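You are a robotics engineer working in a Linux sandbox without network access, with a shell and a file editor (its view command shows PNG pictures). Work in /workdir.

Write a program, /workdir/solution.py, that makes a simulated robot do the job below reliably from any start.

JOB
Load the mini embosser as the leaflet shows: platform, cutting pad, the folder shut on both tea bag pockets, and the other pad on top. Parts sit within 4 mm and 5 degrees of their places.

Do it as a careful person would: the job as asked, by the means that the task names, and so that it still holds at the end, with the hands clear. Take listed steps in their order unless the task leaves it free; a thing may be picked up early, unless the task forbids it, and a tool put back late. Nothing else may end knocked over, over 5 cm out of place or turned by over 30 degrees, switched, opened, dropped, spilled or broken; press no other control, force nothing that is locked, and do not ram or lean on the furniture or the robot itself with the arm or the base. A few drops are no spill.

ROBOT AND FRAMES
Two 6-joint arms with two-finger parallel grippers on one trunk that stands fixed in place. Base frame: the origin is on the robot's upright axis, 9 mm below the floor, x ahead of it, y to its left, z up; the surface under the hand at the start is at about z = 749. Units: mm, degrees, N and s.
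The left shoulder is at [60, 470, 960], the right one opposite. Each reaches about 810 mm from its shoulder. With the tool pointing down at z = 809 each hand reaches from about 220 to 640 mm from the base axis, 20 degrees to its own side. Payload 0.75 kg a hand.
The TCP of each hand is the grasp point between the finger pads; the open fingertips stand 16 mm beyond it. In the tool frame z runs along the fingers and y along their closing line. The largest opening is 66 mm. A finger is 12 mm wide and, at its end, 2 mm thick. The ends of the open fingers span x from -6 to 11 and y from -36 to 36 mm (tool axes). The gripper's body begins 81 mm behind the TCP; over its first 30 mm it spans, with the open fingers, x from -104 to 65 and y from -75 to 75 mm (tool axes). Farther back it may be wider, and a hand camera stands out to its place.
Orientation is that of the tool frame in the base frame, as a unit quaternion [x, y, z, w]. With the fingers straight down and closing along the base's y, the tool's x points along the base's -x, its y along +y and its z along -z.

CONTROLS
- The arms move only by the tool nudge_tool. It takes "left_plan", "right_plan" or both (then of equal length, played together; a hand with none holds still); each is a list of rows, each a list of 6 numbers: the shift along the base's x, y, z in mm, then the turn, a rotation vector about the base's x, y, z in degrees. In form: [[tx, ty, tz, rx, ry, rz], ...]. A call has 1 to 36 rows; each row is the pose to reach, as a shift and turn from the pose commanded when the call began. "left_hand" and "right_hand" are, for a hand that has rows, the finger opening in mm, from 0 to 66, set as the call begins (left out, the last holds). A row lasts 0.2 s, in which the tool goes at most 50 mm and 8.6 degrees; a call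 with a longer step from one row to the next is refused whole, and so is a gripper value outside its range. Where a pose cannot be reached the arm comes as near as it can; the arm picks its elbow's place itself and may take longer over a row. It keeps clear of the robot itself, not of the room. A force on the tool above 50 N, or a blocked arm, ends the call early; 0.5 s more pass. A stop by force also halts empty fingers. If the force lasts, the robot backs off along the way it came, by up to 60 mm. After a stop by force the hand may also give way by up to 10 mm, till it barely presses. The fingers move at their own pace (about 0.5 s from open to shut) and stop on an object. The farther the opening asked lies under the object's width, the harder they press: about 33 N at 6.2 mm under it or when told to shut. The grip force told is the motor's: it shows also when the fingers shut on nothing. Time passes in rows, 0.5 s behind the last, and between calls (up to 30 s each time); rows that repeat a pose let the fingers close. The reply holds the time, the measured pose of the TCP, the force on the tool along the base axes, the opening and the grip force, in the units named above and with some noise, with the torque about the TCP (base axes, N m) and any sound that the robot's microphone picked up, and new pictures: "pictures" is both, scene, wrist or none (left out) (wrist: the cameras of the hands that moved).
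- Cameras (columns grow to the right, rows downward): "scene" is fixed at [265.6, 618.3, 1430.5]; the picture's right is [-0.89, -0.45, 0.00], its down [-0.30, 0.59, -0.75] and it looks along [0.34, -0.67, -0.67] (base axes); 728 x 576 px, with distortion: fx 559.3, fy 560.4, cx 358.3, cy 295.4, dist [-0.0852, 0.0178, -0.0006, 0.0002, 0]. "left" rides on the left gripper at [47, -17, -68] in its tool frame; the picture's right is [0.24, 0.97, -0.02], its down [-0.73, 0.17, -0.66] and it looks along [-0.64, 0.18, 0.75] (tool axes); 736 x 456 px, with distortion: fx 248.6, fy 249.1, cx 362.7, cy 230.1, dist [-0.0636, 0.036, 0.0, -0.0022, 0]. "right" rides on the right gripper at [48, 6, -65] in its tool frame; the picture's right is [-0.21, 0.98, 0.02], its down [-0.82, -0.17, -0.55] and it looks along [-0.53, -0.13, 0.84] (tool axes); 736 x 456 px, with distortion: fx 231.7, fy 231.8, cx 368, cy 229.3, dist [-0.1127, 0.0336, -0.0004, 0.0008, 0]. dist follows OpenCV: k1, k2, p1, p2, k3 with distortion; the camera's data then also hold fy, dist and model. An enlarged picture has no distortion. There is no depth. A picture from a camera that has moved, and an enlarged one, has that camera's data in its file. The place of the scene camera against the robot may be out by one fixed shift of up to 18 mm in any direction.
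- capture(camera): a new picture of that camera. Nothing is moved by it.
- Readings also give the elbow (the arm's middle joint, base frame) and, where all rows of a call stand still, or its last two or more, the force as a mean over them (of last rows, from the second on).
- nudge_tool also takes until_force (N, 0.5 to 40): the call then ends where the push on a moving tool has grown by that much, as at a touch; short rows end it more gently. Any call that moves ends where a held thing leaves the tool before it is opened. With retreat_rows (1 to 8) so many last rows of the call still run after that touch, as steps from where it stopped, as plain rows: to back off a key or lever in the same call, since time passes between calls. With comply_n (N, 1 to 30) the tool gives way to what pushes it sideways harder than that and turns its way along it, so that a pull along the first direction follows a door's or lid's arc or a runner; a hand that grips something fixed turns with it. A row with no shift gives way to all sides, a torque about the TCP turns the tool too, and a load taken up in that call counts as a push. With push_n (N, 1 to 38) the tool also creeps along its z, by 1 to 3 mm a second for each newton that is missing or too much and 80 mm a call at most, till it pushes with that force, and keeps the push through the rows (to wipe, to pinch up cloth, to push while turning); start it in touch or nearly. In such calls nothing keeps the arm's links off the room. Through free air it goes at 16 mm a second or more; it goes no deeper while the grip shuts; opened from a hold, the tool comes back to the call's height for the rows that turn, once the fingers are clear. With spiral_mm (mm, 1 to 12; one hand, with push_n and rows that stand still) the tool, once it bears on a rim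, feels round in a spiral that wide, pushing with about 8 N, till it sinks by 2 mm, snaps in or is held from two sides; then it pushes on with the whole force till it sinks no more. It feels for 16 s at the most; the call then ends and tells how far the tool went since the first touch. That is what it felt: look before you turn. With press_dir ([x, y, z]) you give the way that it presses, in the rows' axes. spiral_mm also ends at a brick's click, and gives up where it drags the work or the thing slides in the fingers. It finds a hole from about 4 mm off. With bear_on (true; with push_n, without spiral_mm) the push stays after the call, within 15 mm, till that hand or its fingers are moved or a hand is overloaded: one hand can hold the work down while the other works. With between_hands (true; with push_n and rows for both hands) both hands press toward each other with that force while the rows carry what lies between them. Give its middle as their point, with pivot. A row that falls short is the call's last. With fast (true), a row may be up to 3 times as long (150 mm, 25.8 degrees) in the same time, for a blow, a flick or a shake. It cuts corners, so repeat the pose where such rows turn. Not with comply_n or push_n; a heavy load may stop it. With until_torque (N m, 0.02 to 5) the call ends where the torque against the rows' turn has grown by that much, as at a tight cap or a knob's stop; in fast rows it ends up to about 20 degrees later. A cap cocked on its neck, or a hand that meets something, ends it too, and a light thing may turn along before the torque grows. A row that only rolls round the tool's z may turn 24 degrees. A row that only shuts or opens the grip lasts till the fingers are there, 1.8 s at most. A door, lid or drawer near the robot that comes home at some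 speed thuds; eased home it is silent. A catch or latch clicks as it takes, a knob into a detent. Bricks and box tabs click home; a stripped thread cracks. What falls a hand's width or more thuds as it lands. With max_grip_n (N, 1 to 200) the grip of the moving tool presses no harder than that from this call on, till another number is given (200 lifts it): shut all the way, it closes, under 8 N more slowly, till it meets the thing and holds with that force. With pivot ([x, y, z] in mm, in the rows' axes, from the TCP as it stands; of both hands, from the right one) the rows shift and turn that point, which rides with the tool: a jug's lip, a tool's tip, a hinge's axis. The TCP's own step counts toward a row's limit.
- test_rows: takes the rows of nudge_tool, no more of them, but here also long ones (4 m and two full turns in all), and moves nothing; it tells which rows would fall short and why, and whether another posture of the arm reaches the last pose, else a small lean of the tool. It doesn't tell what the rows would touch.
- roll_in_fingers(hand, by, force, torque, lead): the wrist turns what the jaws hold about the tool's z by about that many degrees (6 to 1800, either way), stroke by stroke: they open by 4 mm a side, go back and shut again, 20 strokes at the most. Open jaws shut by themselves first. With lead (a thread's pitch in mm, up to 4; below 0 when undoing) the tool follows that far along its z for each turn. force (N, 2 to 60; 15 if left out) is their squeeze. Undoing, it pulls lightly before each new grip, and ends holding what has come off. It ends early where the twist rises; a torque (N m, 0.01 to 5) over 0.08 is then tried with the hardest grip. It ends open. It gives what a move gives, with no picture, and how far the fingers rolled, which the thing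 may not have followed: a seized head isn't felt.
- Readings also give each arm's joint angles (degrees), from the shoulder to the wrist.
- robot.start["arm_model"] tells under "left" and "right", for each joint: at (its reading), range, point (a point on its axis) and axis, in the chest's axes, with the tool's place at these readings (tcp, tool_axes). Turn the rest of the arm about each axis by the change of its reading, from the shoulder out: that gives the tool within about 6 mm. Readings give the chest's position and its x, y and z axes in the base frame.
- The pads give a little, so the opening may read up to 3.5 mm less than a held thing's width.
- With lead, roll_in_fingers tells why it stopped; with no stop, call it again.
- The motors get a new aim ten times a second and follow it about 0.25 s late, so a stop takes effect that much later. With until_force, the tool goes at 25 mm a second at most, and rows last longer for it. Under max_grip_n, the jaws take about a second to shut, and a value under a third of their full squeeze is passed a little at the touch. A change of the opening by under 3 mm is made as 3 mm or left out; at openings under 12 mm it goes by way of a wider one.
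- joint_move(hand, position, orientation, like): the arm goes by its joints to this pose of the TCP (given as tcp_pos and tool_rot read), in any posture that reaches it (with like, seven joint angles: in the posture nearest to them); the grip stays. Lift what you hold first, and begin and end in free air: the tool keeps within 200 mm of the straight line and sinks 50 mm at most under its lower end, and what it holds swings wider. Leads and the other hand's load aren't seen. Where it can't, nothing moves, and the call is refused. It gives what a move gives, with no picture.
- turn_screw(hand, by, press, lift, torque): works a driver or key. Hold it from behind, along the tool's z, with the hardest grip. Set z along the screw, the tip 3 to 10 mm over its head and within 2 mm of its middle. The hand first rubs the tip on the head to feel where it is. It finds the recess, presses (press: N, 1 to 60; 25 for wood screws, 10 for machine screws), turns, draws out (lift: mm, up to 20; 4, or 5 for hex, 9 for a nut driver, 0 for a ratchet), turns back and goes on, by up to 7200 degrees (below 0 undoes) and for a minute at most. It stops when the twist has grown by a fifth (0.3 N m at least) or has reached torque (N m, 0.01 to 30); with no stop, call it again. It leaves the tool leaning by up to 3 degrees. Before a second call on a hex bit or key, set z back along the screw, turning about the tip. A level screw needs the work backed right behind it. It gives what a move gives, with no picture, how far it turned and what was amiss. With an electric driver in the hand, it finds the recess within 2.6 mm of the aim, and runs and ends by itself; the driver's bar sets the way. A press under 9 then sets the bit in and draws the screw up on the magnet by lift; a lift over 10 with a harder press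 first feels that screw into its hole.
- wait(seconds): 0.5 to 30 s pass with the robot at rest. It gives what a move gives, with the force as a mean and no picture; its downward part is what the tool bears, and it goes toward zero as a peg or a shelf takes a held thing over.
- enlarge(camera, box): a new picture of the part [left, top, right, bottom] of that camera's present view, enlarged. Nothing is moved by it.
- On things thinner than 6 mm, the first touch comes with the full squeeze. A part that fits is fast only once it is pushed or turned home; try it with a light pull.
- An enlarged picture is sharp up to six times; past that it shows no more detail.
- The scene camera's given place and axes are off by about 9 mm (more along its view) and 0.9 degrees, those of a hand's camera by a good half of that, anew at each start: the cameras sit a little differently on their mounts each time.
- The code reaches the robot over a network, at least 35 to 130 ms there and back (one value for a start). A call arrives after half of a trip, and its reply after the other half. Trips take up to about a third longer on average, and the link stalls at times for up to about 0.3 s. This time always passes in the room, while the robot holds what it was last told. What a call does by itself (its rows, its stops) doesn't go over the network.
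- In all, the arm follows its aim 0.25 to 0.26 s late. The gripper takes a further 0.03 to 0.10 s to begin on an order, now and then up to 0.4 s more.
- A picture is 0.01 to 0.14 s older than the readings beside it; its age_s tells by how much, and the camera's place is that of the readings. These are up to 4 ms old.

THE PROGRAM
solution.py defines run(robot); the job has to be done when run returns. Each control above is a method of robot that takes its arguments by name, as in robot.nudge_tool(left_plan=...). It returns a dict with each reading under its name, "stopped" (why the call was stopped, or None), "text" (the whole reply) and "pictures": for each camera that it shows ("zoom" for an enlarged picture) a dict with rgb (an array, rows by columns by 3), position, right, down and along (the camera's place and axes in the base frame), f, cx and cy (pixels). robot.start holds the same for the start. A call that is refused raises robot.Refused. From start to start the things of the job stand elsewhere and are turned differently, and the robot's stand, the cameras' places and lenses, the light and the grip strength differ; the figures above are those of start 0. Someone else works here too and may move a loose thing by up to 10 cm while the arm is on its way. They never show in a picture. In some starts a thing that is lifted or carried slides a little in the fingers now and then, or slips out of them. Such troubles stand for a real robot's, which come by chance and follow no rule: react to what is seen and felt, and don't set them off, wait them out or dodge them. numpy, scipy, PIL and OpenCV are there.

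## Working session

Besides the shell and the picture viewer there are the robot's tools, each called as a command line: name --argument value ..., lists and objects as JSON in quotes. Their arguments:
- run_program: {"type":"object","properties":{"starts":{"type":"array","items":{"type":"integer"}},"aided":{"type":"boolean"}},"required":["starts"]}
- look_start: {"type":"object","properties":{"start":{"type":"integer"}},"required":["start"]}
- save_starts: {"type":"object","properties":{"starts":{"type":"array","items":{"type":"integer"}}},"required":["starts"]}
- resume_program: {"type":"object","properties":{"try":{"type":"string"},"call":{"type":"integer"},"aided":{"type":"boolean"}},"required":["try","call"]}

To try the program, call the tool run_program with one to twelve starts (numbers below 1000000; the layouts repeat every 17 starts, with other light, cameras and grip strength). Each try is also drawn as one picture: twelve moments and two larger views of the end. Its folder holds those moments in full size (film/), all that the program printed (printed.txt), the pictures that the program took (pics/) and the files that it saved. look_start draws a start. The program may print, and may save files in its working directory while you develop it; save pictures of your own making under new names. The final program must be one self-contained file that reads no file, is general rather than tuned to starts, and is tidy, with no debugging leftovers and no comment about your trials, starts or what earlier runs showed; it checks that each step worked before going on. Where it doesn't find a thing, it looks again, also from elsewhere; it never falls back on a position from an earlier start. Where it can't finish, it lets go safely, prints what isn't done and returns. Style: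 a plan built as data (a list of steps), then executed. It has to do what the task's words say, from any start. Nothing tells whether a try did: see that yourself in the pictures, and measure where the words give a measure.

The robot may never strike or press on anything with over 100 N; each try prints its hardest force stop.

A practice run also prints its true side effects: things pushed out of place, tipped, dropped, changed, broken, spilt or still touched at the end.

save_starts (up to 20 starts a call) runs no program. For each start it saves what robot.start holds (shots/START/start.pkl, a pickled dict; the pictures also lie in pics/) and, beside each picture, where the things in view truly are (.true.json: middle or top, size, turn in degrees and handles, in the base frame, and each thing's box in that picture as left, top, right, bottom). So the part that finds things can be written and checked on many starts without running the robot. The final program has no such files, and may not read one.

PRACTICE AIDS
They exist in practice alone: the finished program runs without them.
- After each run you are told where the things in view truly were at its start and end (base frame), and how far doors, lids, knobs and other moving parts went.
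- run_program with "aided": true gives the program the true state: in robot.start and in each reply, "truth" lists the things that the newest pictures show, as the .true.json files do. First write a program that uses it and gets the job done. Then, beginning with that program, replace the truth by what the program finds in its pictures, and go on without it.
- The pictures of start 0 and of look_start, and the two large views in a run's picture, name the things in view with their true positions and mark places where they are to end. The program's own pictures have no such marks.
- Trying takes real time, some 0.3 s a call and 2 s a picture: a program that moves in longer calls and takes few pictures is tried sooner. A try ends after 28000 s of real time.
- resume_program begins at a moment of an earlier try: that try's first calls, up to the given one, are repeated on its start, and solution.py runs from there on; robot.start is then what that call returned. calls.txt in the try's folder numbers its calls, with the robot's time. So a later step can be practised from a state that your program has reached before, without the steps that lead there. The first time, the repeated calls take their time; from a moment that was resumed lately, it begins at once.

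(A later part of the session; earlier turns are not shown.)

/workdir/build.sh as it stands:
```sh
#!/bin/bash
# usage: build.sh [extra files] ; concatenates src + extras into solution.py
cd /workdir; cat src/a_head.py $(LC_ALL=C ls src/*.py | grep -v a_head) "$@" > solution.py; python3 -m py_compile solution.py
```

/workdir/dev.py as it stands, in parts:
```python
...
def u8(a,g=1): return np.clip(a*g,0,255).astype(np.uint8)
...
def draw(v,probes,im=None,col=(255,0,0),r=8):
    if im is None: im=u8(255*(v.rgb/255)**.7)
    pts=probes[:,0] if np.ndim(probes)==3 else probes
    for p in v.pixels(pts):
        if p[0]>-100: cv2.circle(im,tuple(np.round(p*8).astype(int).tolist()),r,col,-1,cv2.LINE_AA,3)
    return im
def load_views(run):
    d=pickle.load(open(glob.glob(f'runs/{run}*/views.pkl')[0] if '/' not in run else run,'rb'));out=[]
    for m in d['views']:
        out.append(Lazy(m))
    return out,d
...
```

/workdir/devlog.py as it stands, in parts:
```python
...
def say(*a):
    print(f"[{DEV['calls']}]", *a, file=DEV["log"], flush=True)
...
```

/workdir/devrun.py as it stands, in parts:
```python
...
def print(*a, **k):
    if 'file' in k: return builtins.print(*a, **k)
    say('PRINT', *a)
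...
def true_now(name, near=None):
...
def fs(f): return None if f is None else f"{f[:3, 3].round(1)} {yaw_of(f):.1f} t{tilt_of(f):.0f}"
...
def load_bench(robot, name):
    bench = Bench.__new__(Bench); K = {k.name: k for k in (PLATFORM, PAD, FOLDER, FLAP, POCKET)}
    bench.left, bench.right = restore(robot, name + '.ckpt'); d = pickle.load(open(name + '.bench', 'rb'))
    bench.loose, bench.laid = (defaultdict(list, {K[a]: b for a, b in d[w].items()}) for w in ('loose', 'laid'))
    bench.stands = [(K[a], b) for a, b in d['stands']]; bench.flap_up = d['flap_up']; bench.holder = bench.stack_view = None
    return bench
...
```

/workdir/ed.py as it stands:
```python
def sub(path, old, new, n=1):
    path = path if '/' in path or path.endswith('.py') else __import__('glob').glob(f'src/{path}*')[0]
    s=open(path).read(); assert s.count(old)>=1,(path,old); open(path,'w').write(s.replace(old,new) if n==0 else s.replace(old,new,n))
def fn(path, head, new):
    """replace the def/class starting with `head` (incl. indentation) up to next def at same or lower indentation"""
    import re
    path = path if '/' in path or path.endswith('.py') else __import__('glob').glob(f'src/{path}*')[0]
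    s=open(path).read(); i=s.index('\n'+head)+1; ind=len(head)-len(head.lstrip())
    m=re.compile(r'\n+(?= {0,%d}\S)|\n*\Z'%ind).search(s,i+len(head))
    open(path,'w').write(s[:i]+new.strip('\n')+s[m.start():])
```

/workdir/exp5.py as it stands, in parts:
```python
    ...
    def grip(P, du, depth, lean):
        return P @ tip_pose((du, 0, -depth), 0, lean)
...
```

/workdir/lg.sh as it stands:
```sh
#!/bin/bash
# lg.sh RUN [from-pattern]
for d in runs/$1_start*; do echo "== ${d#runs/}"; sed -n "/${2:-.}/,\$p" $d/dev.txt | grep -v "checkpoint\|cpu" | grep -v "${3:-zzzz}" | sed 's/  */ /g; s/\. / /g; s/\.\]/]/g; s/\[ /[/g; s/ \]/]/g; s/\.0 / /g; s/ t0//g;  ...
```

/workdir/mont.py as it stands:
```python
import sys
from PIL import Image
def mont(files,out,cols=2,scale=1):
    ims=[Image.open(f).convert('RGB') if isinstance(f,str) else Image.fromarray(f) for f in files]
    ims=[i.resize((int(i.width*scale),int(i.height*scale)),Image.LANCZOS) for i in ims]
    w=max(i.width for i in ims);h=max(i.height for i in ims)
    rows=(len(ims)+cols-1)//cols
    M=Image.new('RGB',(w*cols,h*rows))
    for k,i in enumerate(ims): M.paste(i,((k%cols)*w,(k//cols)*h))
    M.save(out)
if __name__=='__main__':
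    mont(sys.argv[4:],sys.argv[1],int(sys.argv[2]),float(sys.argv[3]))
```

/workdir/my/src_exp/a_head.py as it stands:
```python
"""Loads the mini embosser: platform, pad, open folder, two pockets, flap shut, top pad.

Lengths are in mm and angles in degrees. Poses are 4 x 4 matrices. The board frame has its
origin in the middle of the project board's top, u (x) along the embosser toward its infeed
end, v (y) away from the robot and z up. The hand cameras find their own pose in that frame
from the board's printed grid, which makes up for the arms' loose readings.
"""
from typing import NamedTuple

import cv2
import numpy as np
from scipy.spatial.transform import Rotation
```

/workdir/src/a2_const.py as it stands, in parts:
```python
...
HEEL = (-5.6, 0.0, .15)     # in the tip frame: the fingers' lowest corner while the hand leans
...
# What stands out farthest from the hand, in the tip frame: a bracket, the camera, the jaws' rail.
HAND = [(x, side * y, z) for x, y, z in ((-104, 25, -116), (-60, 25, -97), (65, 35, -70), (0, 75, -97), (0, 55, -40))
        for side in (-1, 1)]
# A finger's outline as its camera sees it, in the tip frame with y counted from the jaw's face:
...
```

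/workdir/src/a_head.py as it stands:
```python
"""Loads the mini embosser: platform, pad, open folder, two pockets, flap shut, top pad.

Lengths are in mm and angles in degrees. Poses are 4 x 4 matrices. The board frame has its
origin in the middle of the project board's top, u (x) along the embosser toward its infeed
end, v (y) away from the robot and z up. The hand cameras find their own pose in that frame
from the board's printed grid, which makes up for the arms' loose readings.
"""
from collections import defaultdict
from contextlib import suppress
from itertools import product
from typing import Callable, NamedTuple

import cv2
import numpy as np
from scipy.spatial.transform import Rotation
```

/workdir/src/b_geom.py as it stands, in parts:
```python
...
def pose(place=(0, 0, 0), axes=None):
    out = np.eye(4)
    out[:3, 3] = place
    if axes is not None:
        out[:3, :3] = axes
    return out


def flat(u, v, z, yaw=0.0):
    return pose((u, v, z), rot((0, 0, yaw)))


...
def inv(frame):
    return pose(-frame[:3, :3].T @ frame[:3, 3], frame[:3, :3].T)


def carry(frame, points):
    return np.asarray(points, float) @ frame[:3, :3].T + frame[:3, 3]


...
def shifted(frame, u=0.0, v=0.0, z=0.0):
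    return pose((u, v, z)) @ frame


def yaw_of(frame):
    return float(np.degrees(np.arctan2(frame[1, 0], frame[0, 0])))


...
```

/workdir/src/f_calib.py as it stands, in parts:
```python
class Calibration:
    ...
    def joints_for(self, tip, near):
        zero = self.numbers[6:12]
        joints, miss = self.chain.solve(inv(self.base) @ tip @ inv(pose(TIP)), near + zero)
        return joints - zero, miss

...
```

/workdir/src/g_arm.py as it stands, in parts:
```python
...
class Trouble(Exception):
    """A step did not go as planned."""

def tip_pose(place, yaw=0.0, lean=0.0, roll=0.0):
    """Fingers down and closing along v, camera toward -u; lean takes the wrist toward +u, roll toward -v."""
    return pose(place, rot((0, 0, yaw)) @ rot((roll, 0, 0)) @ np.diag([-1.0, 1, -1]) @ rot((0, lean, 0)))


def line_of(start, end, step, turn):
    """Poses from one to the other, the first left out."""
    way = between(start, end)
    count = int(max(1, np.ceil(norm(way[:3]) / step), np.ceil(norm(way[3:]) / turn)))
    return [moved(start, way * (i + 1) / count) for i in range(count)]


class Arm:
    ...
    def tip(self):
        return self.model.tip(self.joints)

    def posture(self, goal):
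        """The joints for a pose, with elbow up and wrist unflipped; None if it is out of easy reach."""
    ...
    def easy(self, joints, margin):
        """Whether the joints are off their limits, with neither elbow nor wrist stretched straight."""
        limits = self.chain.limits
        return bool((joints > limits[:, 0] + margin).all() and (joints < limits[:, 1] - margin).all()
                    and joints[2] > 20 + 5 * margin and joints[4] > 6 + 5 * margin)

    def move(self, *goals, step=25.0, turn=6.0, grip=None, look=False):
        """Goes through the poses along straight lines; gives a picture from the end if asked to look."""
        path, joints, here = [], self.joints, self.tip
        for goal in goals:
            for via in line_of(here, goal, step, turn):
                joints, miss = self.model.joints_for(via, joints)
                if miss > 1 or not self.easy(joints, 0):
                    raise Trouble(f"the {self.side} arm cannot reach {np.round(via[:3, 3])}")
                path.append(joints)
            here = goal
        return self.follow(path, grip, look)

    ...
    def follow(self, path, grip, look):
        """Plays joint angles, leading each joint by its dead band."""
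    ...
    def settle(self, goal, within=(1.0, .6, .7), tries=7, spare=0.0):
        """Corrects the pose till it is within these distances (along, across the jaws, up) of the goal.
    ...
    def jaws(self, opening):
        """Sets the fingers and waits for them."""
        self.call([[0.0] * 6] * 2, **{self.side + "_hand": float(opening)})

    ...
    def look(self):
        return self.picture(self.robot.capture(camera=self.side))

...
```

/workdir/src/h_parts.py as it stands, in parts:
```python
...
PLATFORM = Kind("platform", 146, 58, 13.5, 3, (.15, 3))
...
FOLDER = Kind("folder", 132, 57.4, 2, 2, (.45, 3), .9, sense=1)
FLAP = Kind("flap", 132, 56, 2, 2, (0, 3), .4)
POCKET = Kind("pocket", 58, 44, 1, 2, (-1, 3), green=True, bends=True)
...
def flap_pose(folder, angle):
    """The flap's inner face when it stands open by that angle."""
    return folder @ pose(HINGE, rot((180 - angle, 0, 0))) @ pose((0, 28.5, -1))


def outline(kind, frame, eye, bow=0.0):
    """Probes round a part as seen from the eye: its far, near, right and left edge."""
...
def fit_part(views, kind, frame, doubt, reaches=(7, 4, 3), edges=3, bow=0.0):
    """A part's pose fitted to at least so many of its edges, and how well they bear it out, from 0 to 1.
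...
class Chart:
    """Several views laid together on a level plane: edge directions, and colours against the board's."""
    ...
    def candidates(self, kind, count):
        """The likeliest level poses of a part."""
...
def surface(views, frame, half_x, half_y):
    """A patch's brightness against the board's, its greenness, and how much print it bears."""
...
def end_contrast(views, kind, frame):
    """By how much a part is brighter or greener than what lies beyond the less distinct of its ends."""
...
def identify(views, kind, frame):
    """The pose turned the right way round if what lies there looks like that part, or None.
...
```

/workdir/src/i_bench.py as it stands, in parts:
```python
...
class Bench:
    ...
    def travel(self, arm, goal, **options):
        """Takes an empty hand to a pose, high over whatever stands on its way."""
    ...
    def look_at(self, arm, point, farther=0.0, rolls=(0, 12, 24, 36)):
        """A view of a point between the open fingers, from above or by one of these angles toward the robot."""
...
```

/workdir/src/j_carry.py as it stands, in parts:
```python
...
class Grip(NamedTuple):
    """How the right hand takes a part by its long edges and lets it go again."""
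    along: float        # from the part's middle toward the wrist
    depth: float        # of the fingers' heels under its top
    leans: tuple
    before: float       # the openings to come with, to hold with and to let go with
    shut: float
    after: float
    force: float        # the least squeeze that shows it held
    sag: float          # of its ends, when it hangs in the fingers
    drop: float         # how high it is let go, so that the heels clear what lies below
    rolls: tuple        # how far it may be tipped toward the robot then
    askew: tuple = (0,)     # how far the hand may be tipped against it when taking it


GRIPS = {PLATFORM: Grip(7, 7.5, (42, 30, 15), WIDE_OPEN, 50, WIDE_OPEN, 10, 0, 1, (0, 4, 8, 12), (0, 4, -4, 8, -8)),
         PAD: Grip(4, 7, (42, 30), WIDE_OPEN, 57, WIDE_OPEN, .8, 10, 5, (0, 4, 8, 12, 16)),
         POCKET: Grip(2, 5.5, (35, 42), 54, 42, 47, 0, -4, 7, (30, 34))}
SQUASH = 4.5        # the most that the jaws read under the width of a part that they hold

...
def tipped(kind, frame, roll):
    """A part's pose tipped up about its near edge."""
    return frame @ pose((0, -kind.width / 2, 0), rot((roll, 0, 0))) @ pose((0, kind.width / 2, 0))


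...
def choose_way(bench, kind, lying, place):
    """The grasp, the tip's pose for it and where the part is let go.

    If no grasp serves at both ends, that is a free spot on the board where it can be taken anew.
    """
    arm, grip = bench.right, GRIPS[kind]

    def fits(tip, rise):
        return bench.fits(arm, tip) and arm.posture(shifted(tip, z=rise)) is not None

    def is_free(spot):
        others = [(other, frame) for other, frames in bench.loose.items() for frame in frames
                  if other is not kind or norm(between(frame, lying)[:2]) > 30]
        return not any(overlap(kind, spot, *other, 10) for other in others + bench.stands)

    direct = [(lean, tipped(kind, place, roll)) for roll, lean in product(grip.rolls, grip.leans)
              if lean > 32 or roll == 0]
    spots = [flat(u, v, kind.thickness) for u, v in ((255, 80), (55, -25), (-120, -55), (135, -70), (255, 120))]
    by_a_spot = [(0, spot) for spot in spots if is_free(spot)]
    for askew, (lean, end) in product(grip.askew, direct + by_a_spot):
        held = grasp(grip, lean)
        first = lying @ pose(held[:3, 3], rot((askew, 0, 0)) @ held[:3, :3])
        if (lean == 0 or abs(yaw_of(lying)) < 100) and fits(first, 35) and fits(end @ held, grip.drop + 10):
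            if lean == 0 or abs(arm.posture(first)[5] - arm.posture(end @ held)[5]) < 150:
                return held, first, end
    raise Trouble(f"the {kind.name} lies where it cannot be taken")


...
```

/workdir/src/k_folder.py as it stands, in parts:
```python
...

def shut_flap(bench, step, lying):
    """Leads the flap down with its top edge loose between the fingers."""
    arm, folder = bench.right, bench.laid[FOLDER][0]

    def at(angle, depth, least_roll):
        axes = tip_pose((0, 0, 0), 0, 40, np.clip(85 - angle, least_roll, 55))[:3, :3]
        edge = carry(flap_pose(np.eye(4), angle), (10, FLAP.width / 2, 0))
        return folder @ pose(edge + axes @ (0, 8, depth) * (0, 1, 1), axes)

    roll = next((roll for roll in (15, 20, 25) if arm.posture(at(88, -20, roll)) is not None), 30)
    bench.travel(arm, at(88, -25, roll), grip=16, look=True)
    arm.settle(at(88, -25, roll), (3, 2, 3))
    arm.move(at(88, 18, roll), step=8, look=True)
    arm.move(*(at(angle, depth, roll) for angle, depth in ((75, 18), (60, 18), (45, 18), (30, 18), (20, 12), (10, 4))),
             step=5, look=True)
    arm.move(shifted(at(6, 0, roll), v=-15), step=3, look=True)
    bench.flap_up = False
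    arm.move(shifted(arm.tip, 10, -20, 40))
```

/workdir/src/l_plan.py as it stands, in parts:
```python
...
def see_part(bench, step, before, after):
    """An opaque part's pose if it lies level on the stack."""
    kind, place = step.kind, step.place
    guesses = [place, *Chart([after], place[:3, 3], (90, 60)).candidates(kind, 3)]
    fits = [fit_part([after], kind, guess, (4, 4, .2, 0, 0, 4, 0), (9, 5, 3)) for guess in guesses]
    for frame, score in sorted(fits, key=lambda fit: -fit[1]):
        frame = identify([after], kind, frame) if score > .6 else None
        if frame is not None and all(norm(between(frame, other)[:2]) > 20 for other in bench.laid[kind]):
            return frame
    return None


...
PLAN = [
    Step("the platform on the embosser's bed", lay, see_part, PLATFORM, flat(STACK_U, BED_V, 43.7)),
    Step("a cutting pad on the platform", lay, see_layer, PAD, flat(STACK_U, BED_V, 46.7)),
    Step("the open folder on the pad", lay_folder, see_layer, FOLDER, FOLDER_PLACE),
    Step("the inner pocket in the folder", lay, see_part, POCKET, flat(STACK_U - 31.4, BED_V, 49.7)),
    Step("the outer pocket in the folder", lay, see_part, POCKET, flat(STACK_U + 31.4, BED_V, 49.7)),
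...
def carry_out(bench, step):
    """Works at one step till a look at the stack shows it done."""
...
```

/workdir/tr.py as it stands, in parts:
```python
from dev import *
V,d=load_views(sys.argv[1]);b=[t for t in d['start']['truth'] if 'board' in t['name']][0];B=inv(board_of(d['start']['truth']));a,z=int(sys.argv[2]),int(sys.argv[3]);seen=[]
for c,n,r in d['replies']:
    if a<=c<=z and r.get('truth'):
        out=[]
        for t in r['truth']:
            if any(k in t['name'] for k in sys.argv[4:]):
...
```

```bash
cd /workdir && ./lg.sh $(ls runs | tail -1 | cut -c1-3) "CHECK platform" "pinch left\|hand \[-\?[01]\(\.[0-9]\)\? "
```

```text
== 037_start0
[69] CHECK platform (20, 69) [13.6 74.3 43.7] 0.3 T[15 75 37] 0 
[78] took pad [219.9 -99.5 11.8] 0.9 T[220 -100 11] 0 open 57.7 2.9 held [0.71 0 -3.25]
[87] CHECK pad (69, 87) [15.5 76 46.7] 0.8 T[17 75 45] 0 
[96] scooped [-235.3 -116.8 14.7] -178.2 -> [-225.7 -117.5 79.9] -176.3 t25 T[-224 -114 78] -175 t25 
[104] pinch right 0.9 [-56.2 -79.6 92.3] -90.9 t80 T[-56 -78 89] t 179.5
[112] pinch right 0.9 [-60.3 -48.9 102.2] -0.1 t45 T[-64 -48 102] t 180.0
[115] measured [4.6 -1.4 -0 -0 0 -1.5] [-64.7 -49.2 103.3] 0.9 t45 T[-64 -48 102] t 180.0
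[117] pinch right 0.9 [29.9 16.1 121] 0.1 t93 T[27 16 121] t 179.8
[123] pinch right 0.9 [19.9 105.3 81.2] -0.1 t93 T[18 105 82] t 90.3
[126] CHECK folder (87, 126) [16.5 77 48.7] 0.8 T[17 76 47] 0 T[17 106 78] t 90.5 
[134] took pocket [-75.2 -110.1 8.8] 4.7 T[-75 -110 13] 4 t4 open 41.9 0.6 held [-0.57 0 -5.1]
[144] CHECK pocket (126, 144) [-17.1 80.9 49.7] 3.4 T[-16 81 49] 3 T[17 106 78] t 90.5 
[152] took pocket [19 -105.5 8.6] -17.3 t16 T[16 -106 15] -18 t16 open 42.1 0.1 held [-2.99 0 -2.55]
[153] hand [3.2 0 0] droop 0 [15.2 -103.3 25.7] -17.5 t15 T[13 -104 32] -17 t13 
[162] CHECK pocket (144, 162) [45.6 80.4 49.7] 5.4 T[47 80 49] 5 T[17 106 78] t 90.6 
[166] !! None ['heard: thud']
[170] CHECK flap (162, 170) [15.3 95.3 52.7] 9.8 T[14 99 51] t -0 T[14 99 47] 4 
[179] took pad [220 3.2 11.3] -1 T[220 1 11] -1 open 58 3.3 held [0.75 0 -3.49]
[180] hand [1 0 0] droop 10.2 [219.3 3.8 43] -0.9 T[220 2 38] -1 
[181] hand [0 0 0] droop 10.1 [39.4 -9.2 79.6] -0.3 T[40 -9 74] -1 
[193] CHECK pad (170, 193) [13.5 75 55.7] -0.8 T[16 75 53] -1 
== 037_start1
[40] CHECK platform (20, 40) None T[15 74 37] 0 
[60] PRINT the platform on the embosser's bed: no platform is to be seen
[67] CHECK platform (20, 67) None T[15 74 37] 0 
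[84] PRINT the platform on the embosser's bed: no platform is to be seen
[91] CHECK platform (20, 91) None T[15 74 37] 0 
[108] PRINT the platform on the embosser's bed: no platform is to be seen
[115] CHECK platform (20, 115) None T[15 74 37] 0 
[132] PRINT the platform on the embosser's bed: no platform is to be seen
[139] CHECK platform (20, 139) None T[15 74 37] 0 
[139] PRINT Stopped, as it did not work in several attempts Not done: the platform on the embosser's bed; a pad on the platform; the open fo
== 037_start5
[39] CHECK platform (19, 39) [13.9 75.1 43.6] 0.1 T[13 75 37] 0 
[47] took pad [220 3.2 12] -1 T[220 4 11] 0 open 57.8 2.6 held [-0.61 0 -3.72]
[57] CHECK pad (39, 57) [16.5 74.5 46.7] 0 T[15 75 45] 0 
[66] scooped [-235.2 -114.9 14.6] 0.1 -> [-225.4 -115.1 76.3] 1.3 t25 T[-225 -117 75] 2 t25 
[72] pinch right 1 [-85.4 -88.4 117.5] 0.3 t65 T[-84 -90 115] t 179.1
[76] pinch right 1 [-58.8 -50.4 98.9] 0.1 t46 T[-58 -53 97] t 180.0
[84] measured [-0.7 2 -0 -0 -0 -0.4] [-58 -52.7 98.1] 0.3 t46 T[-58 -52 97] t 180.0
[86] pinch right 1 [24.5 15.2 122.2] 0 t93 T[24 15 120] t 180.0
[90] pinch right 1 [13.8 104.5 84.5] -0.2 t93 T[14 104 82] t 91.7
[93] CHECK folder (57, 93) [14.5 76.5 48.7] -0.8 T[14 75 47] 0 T[14 106 78] t 91.7 
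[104] took pocket [-75.3 -109.9 8.3] 4.8 T[-75 -111 13] 5 t1 open 41.9 0.4 held [-1.5 0 -1.31]
[115] CHECK pocket (93, 115) [-19.2 79.5 49.7] 4.4 T[-20 79 49] 5 T[14 106 78] t 91.7 
[124] took pocket [13.5 -113.1 6.4] 16.8 t13 T[13 -113 13] 16 t14 open 41.9 0.8 held [-2.91 0 -2.75]
[134] CHECK pocket (115, 134) [45.4 78.8 49.7] 1.8 T[45 79 49] 2 T[14 106 78] t 91.7 
[136] PRINT the folder shut: the right arm cannot reach [24 72 77]
[142] CHECK flap (134, 142) None T[14 108 77] t 96 T[14 108 77] t 96 T[14 75 47] 0 
[144] PRINT the folder shut: the right arm cannot reach [24 72 77]
[150] CHECK flap (134, 150) None T[14 108 77] t 96 T[14 108 77] t 96 T[14 75 47] 0 
[152] PRINT the folder shut: the right arm cannot reach [24 72 77]
[158] CHECK flap (134, 158) None T[14 108 77] t 96 T[14 108 77] t 96 T[14 75 47] 0 
[160] PRINT the folder shut: the right arm cannot reach [24 72 77]
[166] CHECK flap (134, 166) None T[14 109 77] t 97.9 T[14 109 77] t 97.9 T[14 75 47] 0 
[168] PRINT the folder shut: the right arm cannot reach [24 72 77]
[174] CHECK flap (134, 174) None T[14 109 77] t 97.9 T[14 109 77] t 97.9 T[14 75 47] 0 
[174] PRINT Stopped, as it did not work in several attempts Not done: the folder shut; the other pad on top.
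```

```bash
cd /workdir; python3 tr.py 037_start0 162 170 folder; cat > t1.py <<'EOF'
from dev import *
V,d=load_views('037_start1');ims=[]
for l in V:
    if l.call in (40,67):
        v=l()
        for g in (PLAN[0].place,*Chart([v],PLAN[0].place[:3,3],(90,60)).candidates(PLATFORM,1)):
            f,s=fit_part([v],PLATFORM,g,(4,4,.2,0,0,4,0),(9,5,3));print(l.call,f[:3,3],round(s,2),identify([v],PLATFORM,f) is not None,surface([v],f,69,25),[round(surface([v],f@pose((0,y,0)),54,4)[2],3) for y in (15.5,-15.5)])
ims.append(draw(v,np.vstack(outline(PLATFORM,f,v.frame[:3,3]))))
V,d=load_views('037_start0')
for l in V:
    if l.call in (163,165,166,167): print(l.call,l.m['tip'][:3,3]);ims.append(u8(255*(l().rgb/255)**.7))
mont(ims[:4],'my/a.png',2,.85)
EOF
python3 t1.py
```

```text
162 folder [17,75,47] 0 0  | flap [17,106,78]   90.6 ; 165 flap [17,110,77]   98.9 ; 166 folder [14,99,47] 4 0  | flap [14,99,51]   -0.0 ; 
40 [14.92 74.56 43.84] 0.52 True [ 0.89 -0.07  0.  ] [np.float32(0.11), np.float32(0.001)]
40 [14.92 74.55 43.84] 0.52 True [ 0.89 -0.07  0.  ] [np.float32(0.111), np.float32(0.001)]
67 [14.84 74.36 43.85] 0.53 True [ 0.88 -0.07  0.  ] [np.float32(0.106), np.float32(0.001)]
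67 [14.84 74.36 43.84] 0.53 True [ 0.88 -0.07  0.  ] [np.float32(0.106), np.float32(0.001)]
163 [ 25.78 106.08 123.57]
165 [ 26.64 121.23 110.16]
166 [27.79 53.16 62.12]
167 [26.41 37.65 62.66]
```

View /workdir/my/a.png

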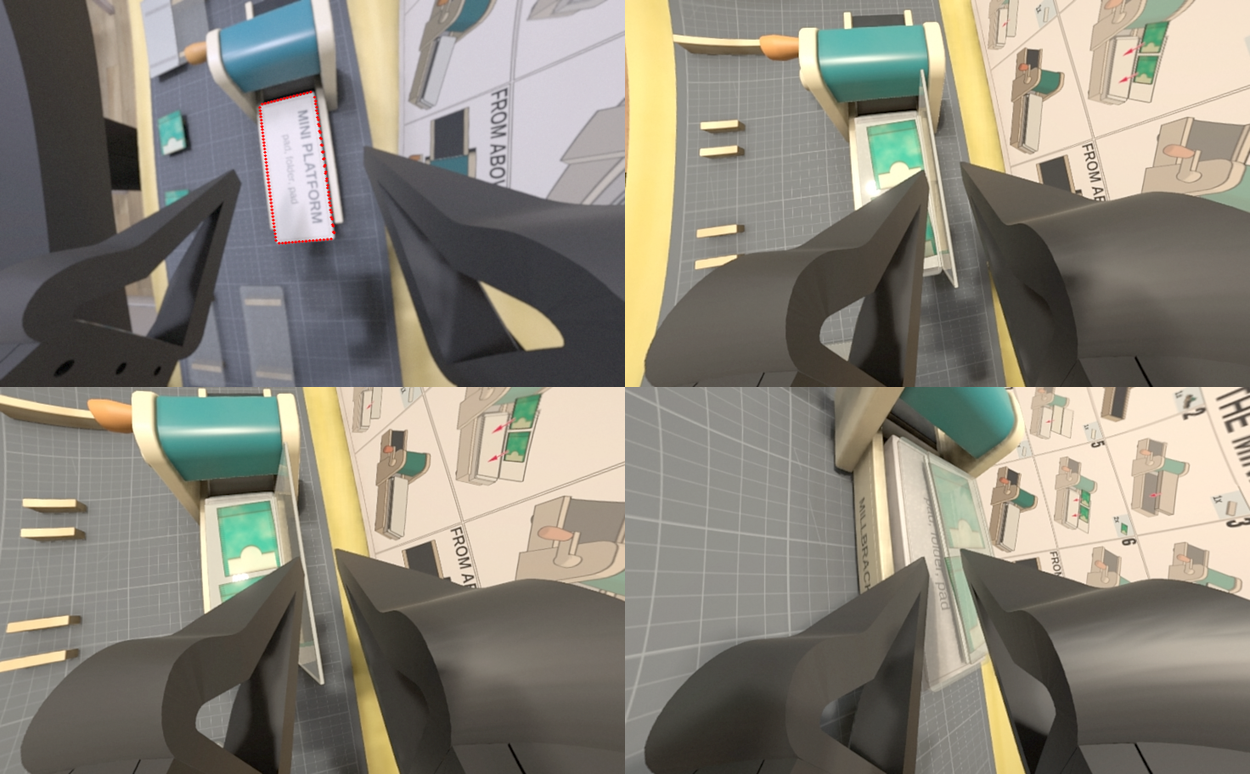

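```bash
cd /workdir && python3 - <<'EOF'
from ed import *
fn('g_arm','    def move(','''
    def route(self, joints, goals, step=25.0, turn=6.0, margin=0.0):
        """The joints along straight lines through the poses, or None if the arm cannot follow them."""
        path, here = [], self.model.tip(joints)
        for goal in goals:
            for via in line_of(here, goal, step, turn):
                last, (joints, miss) = joints, self.model.joints_for(via, joints)
                if miss > 1 or not self.easy(joints, margin) or np.abs(joints - last).max() > 40:
                    return None
                path.append(joints)
            here = goal
        return path

    def can_pass(self, first, *others):
        joints = self.posture(first)
        return joints is not None and self.route(joints, others, margin=1.2) is not None

    def move(self, *goals, step=25.0, turn=6.0, grip=None, look=False):
        """Goes through the poses along straight lines; gives a picture from the end if asked to look."""
        path = self.route(self.joints, goals, step, turn)
        if path is None:
            raise Trouble(f"the {self.side} arm cannot reach {np.round(goals[-1][:3, 3])}")
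        return self.follow(path, grip, look)
''')
fn('k_folder','def shut_flap(','''
def shut_flap(bench, step, lying):
    """Leads the flap down with its top edge loose between the fingers."""
    arm, folder = bench.right, bench.laid[FOLDER][0]

    def arc(lean, least_roll, most_roll):
        poses = []
        for angle, beyond, depth in ((90, 0, -22), (90, 0, 18), (75, 8, 18), (60, 8, 18), (45, 8, 18), (30, 8, 18),
                                     (20, 8, 12), (10, 8, 4), (6, 8, 0)):
            axes = tip_pose((0, 0, 0), 0, lean, np.clip(85 - angle, least_roll, most_roll))[:3, :3]
            edge = carry(flap_pose(np.eye(4), angle), (10, FLAP.width / 2, 0))
            poses.append(folder @ pose(edge + axes @ (0, beyond, depth) * (0, 1, 1), axes))
        return poses[:-1] + [shifted(poses[-1], v=-15)]

    arcs = (arc(lean, least, most) for most, least, lean in product((55, 45), (12, 20, 28), (40, 30, 48, 20)))
    above, astride, *down = first_of(arc for arc in arcs if arm.can_pass(*arc))
    bench.travel(arm, above, grip=44, look=True)
    arm.settle(above, (3, 2, 3))
    arm.move(astride, step=8)
    for opening in (30, 22, 16):
        arm.jaws(opening)
    arm.move(*down, step=5, look=True)
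    bench.flap_up = False
    arm.move(shifted(arm.tip, 10, -20, 40))
''')
sub('g_arm','''def tip_pose(''','''def first_of(ways):
    for way in ways:
        return way
    raise Trouble("it is out of the arm's reach")


def tip_pose(''')
sub('l_plan','''        frame = identify([after], kind, frame) if score > .6 else None
''','''        distinct = score > .6 if kind.green else score > .4 and end_contrast([after], kind, frame) > .2
        frame = identify([after], kind, frame) if distinct else None
''')
sub('j_carry','''    askew: tuple = (0,) ''','''    throw: tuple = (0, 0, 0, 0)     # how it shifts and turns as it falls flat
    askew: tuple = (0,) ''')
sub('j_carry','(0, 4, 8, 12), (0, 4, -4, 8, -8))','(0, 4, 8, 12), askew=(0, 4, -4, 8, -8))')
sub('j_carry','(30, 34))}','(30, 34), (-1.8, 4, 0, 3.7))}')
sub('j_carry','tipped(kind, place, roll))','tipped(kind, place @ inv(flat(*grip.throw)), roll))')
open('src/j_carry.py','a').write('''

def slide(bench, step, lying):
    """Slides a thin part to its place with the fingertips resting on it."""
    arm = bench.right
    holds = (tip_pose((0, 0, 0), yaw - yaw_of(lying) / 2, lean) @ inv(pose(HEEL))
             for yaw, lean in product((-45, -30, -60), (30, 42)))
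    hold = first_of(hold for hold in holds if bench.fits(arm, lying @ hold) and bench.fits(arm, step.place @ hold))
    bench.travel(arm, shifted(lying @ hold, 8, -8, 25), grip=8)
    arm.move(shifted(lying @ hold, z=4), step=8)
    arm.settle(shifted(lying @ hold, z=4), (3, 3, 1))
    arm.move(shifted(lying @ hold, z=-PRESS), step=3)
    goal = shifted(step.place @ inv(lying) @ arm.tip, z=-.2)
    arm.move(goal, step=2, turn=2)
    arm.settle(goal, (.8, .8, 1), tries=3, spare=2)
    arm.move(shifted(arm.tip, z=6), shifted(arm.tip, 8, -8, 25), step=6)
''')
sub('j_carry','SQUASH = 4.5 ','PRESS = 1.0         # how far under a surface the fingers aim to rest on it\nSQUASH = 4.5 ')
EOF
cat > x.py <<'EOF'
RESUME='/workdir/runs/037_start5/step5'
def resumed(robot):
    bench = load_bench(robot, RESUME); P=bench.laid[POCKET]
    for rep,(du,dv,dy) in enumerate(((0,0,0),(3,-3,5),(0,0,0))):
      for i in (0,1):
        step=PLAN[3+i]._replace(place=PLAN[3+i].place@flat(du*(2*i-1),dv,0,dy)); lying=P.pop(0)
        slide(bench, step, lying)
        v=bench.look_at(bench.right,(15,75,50.));P.append(see_part(bench,step,v,v));say('aim',fs(step.place),true_now('embossing folder'))
    bench.stack_view=v
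    for step in PLAN[5:]: carry_out(bench, step)
EOF
./build.sh devlog.py devrun.py x.py
```

```text
(no output)
```

resume_program --try "037_start5" --call 134 --aided true

```text
start 5: the program ran to its end; ended at 320 s after 0 calls; force stops 0; side effects: none; picture: runs/038_start5/film.png
truly, at the start (base frame, mm): mini platform middle [443.0, -326.0, 750.0], turned -95.0 degrees; mini cutting pad middle [364.0, -317.0, 754.0], turned -93.0 degrees; mini embossing folder middle [259.0, 142.0, 756.0], turned -92.0 degrees; small tea bag pocket middle [260.0, -18.0, 753.0], turned -87.0 degrees; small tea bag pocket middle [257.0, -133.0, 753.0], turned -95.0 degrees; mini cutting pad middle [261.0, -314.0, 754.0], turned -91.0 degrees; mini crank middle [425.0, -7.0, 809.0], turned to -0.0 degrees (shut 0.0, open 360.0); mini folder flap middle [316.0, 140.0, 756.0], turned to 180.0 degrees (shut 0.0, open 180.0); mini embosser middle [445.0, -37.0, 792.0], turned -92.0 degrees; mini roller middle [445.0, -14.0, 762.0], turned to -0.0 degrees (shut 0.0, open 360.0); grey project board middle [368.0, -97.0, 743.0], turned -92.0 degrees; leaflet middle [664.0, -143.0, 863.0], turned -90.0 degrees
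truly, at the end (base frame, mm): mini platform middle [442.0, -113.0, 780.0], turned -92.0 degrees; mini cutting pad middle [443.0, -114.0, 788.0], turned -92.0 degrees; mini embossing folder middle [442.0, -114.0, 790.0], turned -92.0 degrees; small tea bag pocket middle [448.0, -80.0, 792.0], turned -87.0 degrees; small tea bag pocket middle [445.0, -145.0, 792.0], turned -90.0 degrees; mini cutting pad middle [261.0, -314.0, 754.0], turned -91.0 degrees; mini folder flap middle [473.0, -115.0, 821.0], turned to 91.7 degrees (shut 0.0, open 180.0); mini embosser middle [445.0, -37.0, 792.0], turned -92.0 degrees; mini crank middle [425.0, -7.0, 809.0], turned to -0.1 degrees (shut 0.0, open 360.0); grey project board middle [368.0, -97.0, 743.0], turned -92.0 degrees; mini roller middle [445.0, -14.0, 762.0], turned to -0.1 degrees (shut 0.0, open 360.0); leaflet middle [664.0, -143.0, 863.0], turned -90.0 degrees
truly, parts that move: mini crank turns from 0 (shut) to 360 (open) degrees: -0 at the start, -0.1 to -0 on the way, -0.1 at the end; mini folder flap turns from 0 (shut) to 180 (open) degrees: 180 at the start, 91.7 to 180 on the way, 91.7 at the end; mini roller turns from 0 (shut) to 360 (open) degrees: -0 at the start, -0.1 to -0 on the way, -0.1 at the end
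```

```bash
cd /workdir && ./lg.sh $(ls runs | tail -1 | cut -c1-3)
```

```text
== 038_start5
[0] Traceback (most recent call last):
 File "solution.py", line 1683, in dev_run
 try: body(Logged(robot))
 ~~~~^^^^^^^^^^^^^^^
 File "solution.py", line 1761, in resumed
 slide(bench, step, lying)
 ~~~~~^^^^^^^^^^^^^^^^^^^^
 File "solution.py", line 1421, in slide
 hold = first_of(hold for hold in holds if bench.fits(arm, lying @ hold) and bench.fits(arm, step.place @ hold))
 File "solution.py", line 654, in first_of
 raise Trouble("it is out of the arm's reach")
<run_path>.Trouble: it is out of the arm's reach

[0] PRINT e "solution.py", line 1761, in resumed
 slide(bench, step, lying)
 ~~~~~^^^^^^^^^^^^^^^^^^^^
 File "solution.py", line 1421, in slide
 hold = first_of(hold for hold in holds if bench.fits(arm, lying @ hold) and bench.fits(arm, step.place @ hold))
 File "solution.py", line 654, in first_of
 raise Trouble("it is out of the arm's reach")
<run_path>.Trouble: it is out of the arm's reach
```

```bash
cd /workdir && python3 - <<'EOF'
from ed import *
sub('a2_const','''HAND = [(x, side * y, z) for x, y, z in ((-104, 25, -116), (-60, 25, -97), (65, 35, -70), (0, 75, -97), (0, 55, -40))
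        for side in (-1, 1)]''','''HAND = [(x, side * y, z) for x, y, z in ((-104, 25, -116), (-60, 25, -97), (65, 35, -70), (0, 75, -97)) for side in (-1, 1)]''')
EOF
./build.sh devlog.py devrun.py x.py
```

```text
(no output)
```

resume_program --try "037_start5" --call 134 --aided true

```text
start 5: the program ran to its end; ended at 338 s after 9 calls; force stops 0; side effects: none; picture: runs/039_start5/film.png
truly, at the start (base frame, mm): mini platform middle [443.0, -326.0, 750.0], turned -95.0 degrees; mini cutting pad middle [364.0, -317.0, 754.0], turned -93.0 degrees; mini embossing folder middle [259.0, 142.0, 756.0], turned -92.0 degrees; small tea bag pocket middle [260.0, -18.0, 753.0], turned -87.0 degrees; small tea bag pocket middle [257.0, -133.0, 753.0], turned -95.0 degrees; mini cutting pad middle [261.0, -314.0, 754.0], turned -91.0 degrees; mini crank middle [425.0, -7.0, 809.0], turned to -0.0 degrees (shut 0.0, open 360.0); mini folder flap middle [316.0, 140.0, 756.0], turned to 180.0 degrees (shut 0.0, open 180.0); mini embosser middle [445.0, -37.0, 792.0], turned -92.0 degrees; mini roller middle [445.0, -14.0, 762.0], turned to -0.0 degrees (shut 0.0, open 360.0); grey project board middle [368.0, -97.0, 743.0], turned -92.0 degrees; leaflet middle [664.0, -143.0, 863.0], turned -90.0 degrees
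truly, at the end (base frame, mm): mini platform middle [442.0, -113.0, 780.0], turned -92.0 degrees; mini cutting pad middle [443.0, -115.0, 788.0], turned -92.0 degrees; mini embossing folder middle [442.0, -114.0, 790.0], turned -92.0 degrees; small tea bag pocket middle [444.0, -84.0, 792.0], turned -91.0 degrees; small tea bag pocket middle [445.0, -145.0, 792.0], turned -90.0 degrees; mini cutting pad middle [261.0, -314.0, 754.0], turned -91.0 degrees; mini folder flap middle [473.0, -115.0, 821.0], turned to 91.7 degrees (shut 0.0, open 180.0); mini embosser middle [445.0, -37.0, 792.0], turned -92.0 degrees; mini crank middle [425.0, -7.0, 809.0], turned to -0.1 degrees (shut 0.0, open 360.0); grey project board middle [368.0, -97.0, 743.0], turned -92.0 degrees; mini roller middle [445.0, -14.0, 762.0], turned to -0.1 degrees (shut 0.0, open 360.0); leaflet middle [664.0, -143.0, 863.0], turned -90.0 degrees
truly, parts that move: mini crank turns from 0 (shut) to 360 (open) degrees: -0 at the start, -0.1 to -0 on the way, -0.1 at the end; mini folder flap turns from 0 (shut) to 180 (open) degrees: 180 at the start, 91.7 to 180 on the way, 91.7 at the end; mini roller turns from 0 (shut) to 360 (open) degrees: -0 at the start, -0.1 to -0 on the way, -0.1 at the end
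```

```bash
cd /workdir && ./lg.sh $(ls runs | tail -1 | cut -c1-3)
```

```text
== 039_start5
[9] CHECK pocket (9, 9) None T[-16 76 49] 1 T[14 106 78] t 91.7 
[9] aim [-16.4 75 49.7] 0 T[14 75 47] 0 
[9] Traceback (most recent call last):
 File "solution.py", line 1682, in dev_run
 try: body(Logged(robot))
 ~~~~^^^^^^^^^^^^^^^
 File "solution.py", line 1760, in resumed
 slide(bench, step, lying)
 ~~~~~^^^^^^^^^^^^^^^^^^^^
 File "solution.py", line 1420, in slide
 hold = first_of(hold for hold in holds if bench.fits(arm, lying @ hold) and bench.fits(arm, step.place @ hold))
 File "solution.py", line 651, in first_of
 for way in ways:
 ^^^^
 File "solution.py", line 1420, in <genexpr>
 hold = first_of(hold for hold in holds if bench.fits(arm, lying @ hold) and bench.fits(arm, step.place @ hold))
 ~~~~~~~~~~^^^^^^^^^^^^^^^^^^^
 File "solution.py", line 1157, in fits
 return (not any(inside(hand, box, 5).any() for box in self.obstacles())
 ~~~~~~~~~~~~~~^^
 File "solution.py", line 1147, in obstacles
 top = max((frame[2, 3] for frames in self.laid.values() for frame in frames), default=0)
 File "solution.py", line 1147, in <genexpr>
 top = max((frame[2, 3] for frames in self.laid.values() for frame in frames), default=0)
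 ~~~~~^^^^^^
TypeError: 'NoneType' object is not subscriptable

[9] PRINT ~~~~~~~~~~~~~~^^
 File "solution.py", line 1147, in obstacles
 top = max((frame[2, 3] for frames in self.laid.values() for frame in frames), default=0)
 File "solution.py", line 1147, in <genexpr>
 top = max((frame[2, 3] for frames in self.laid.values() for frame in frames), default=0)
 ~~~~~^^^^^^
TypeError: 'NoneType' object is not subscriptable
```

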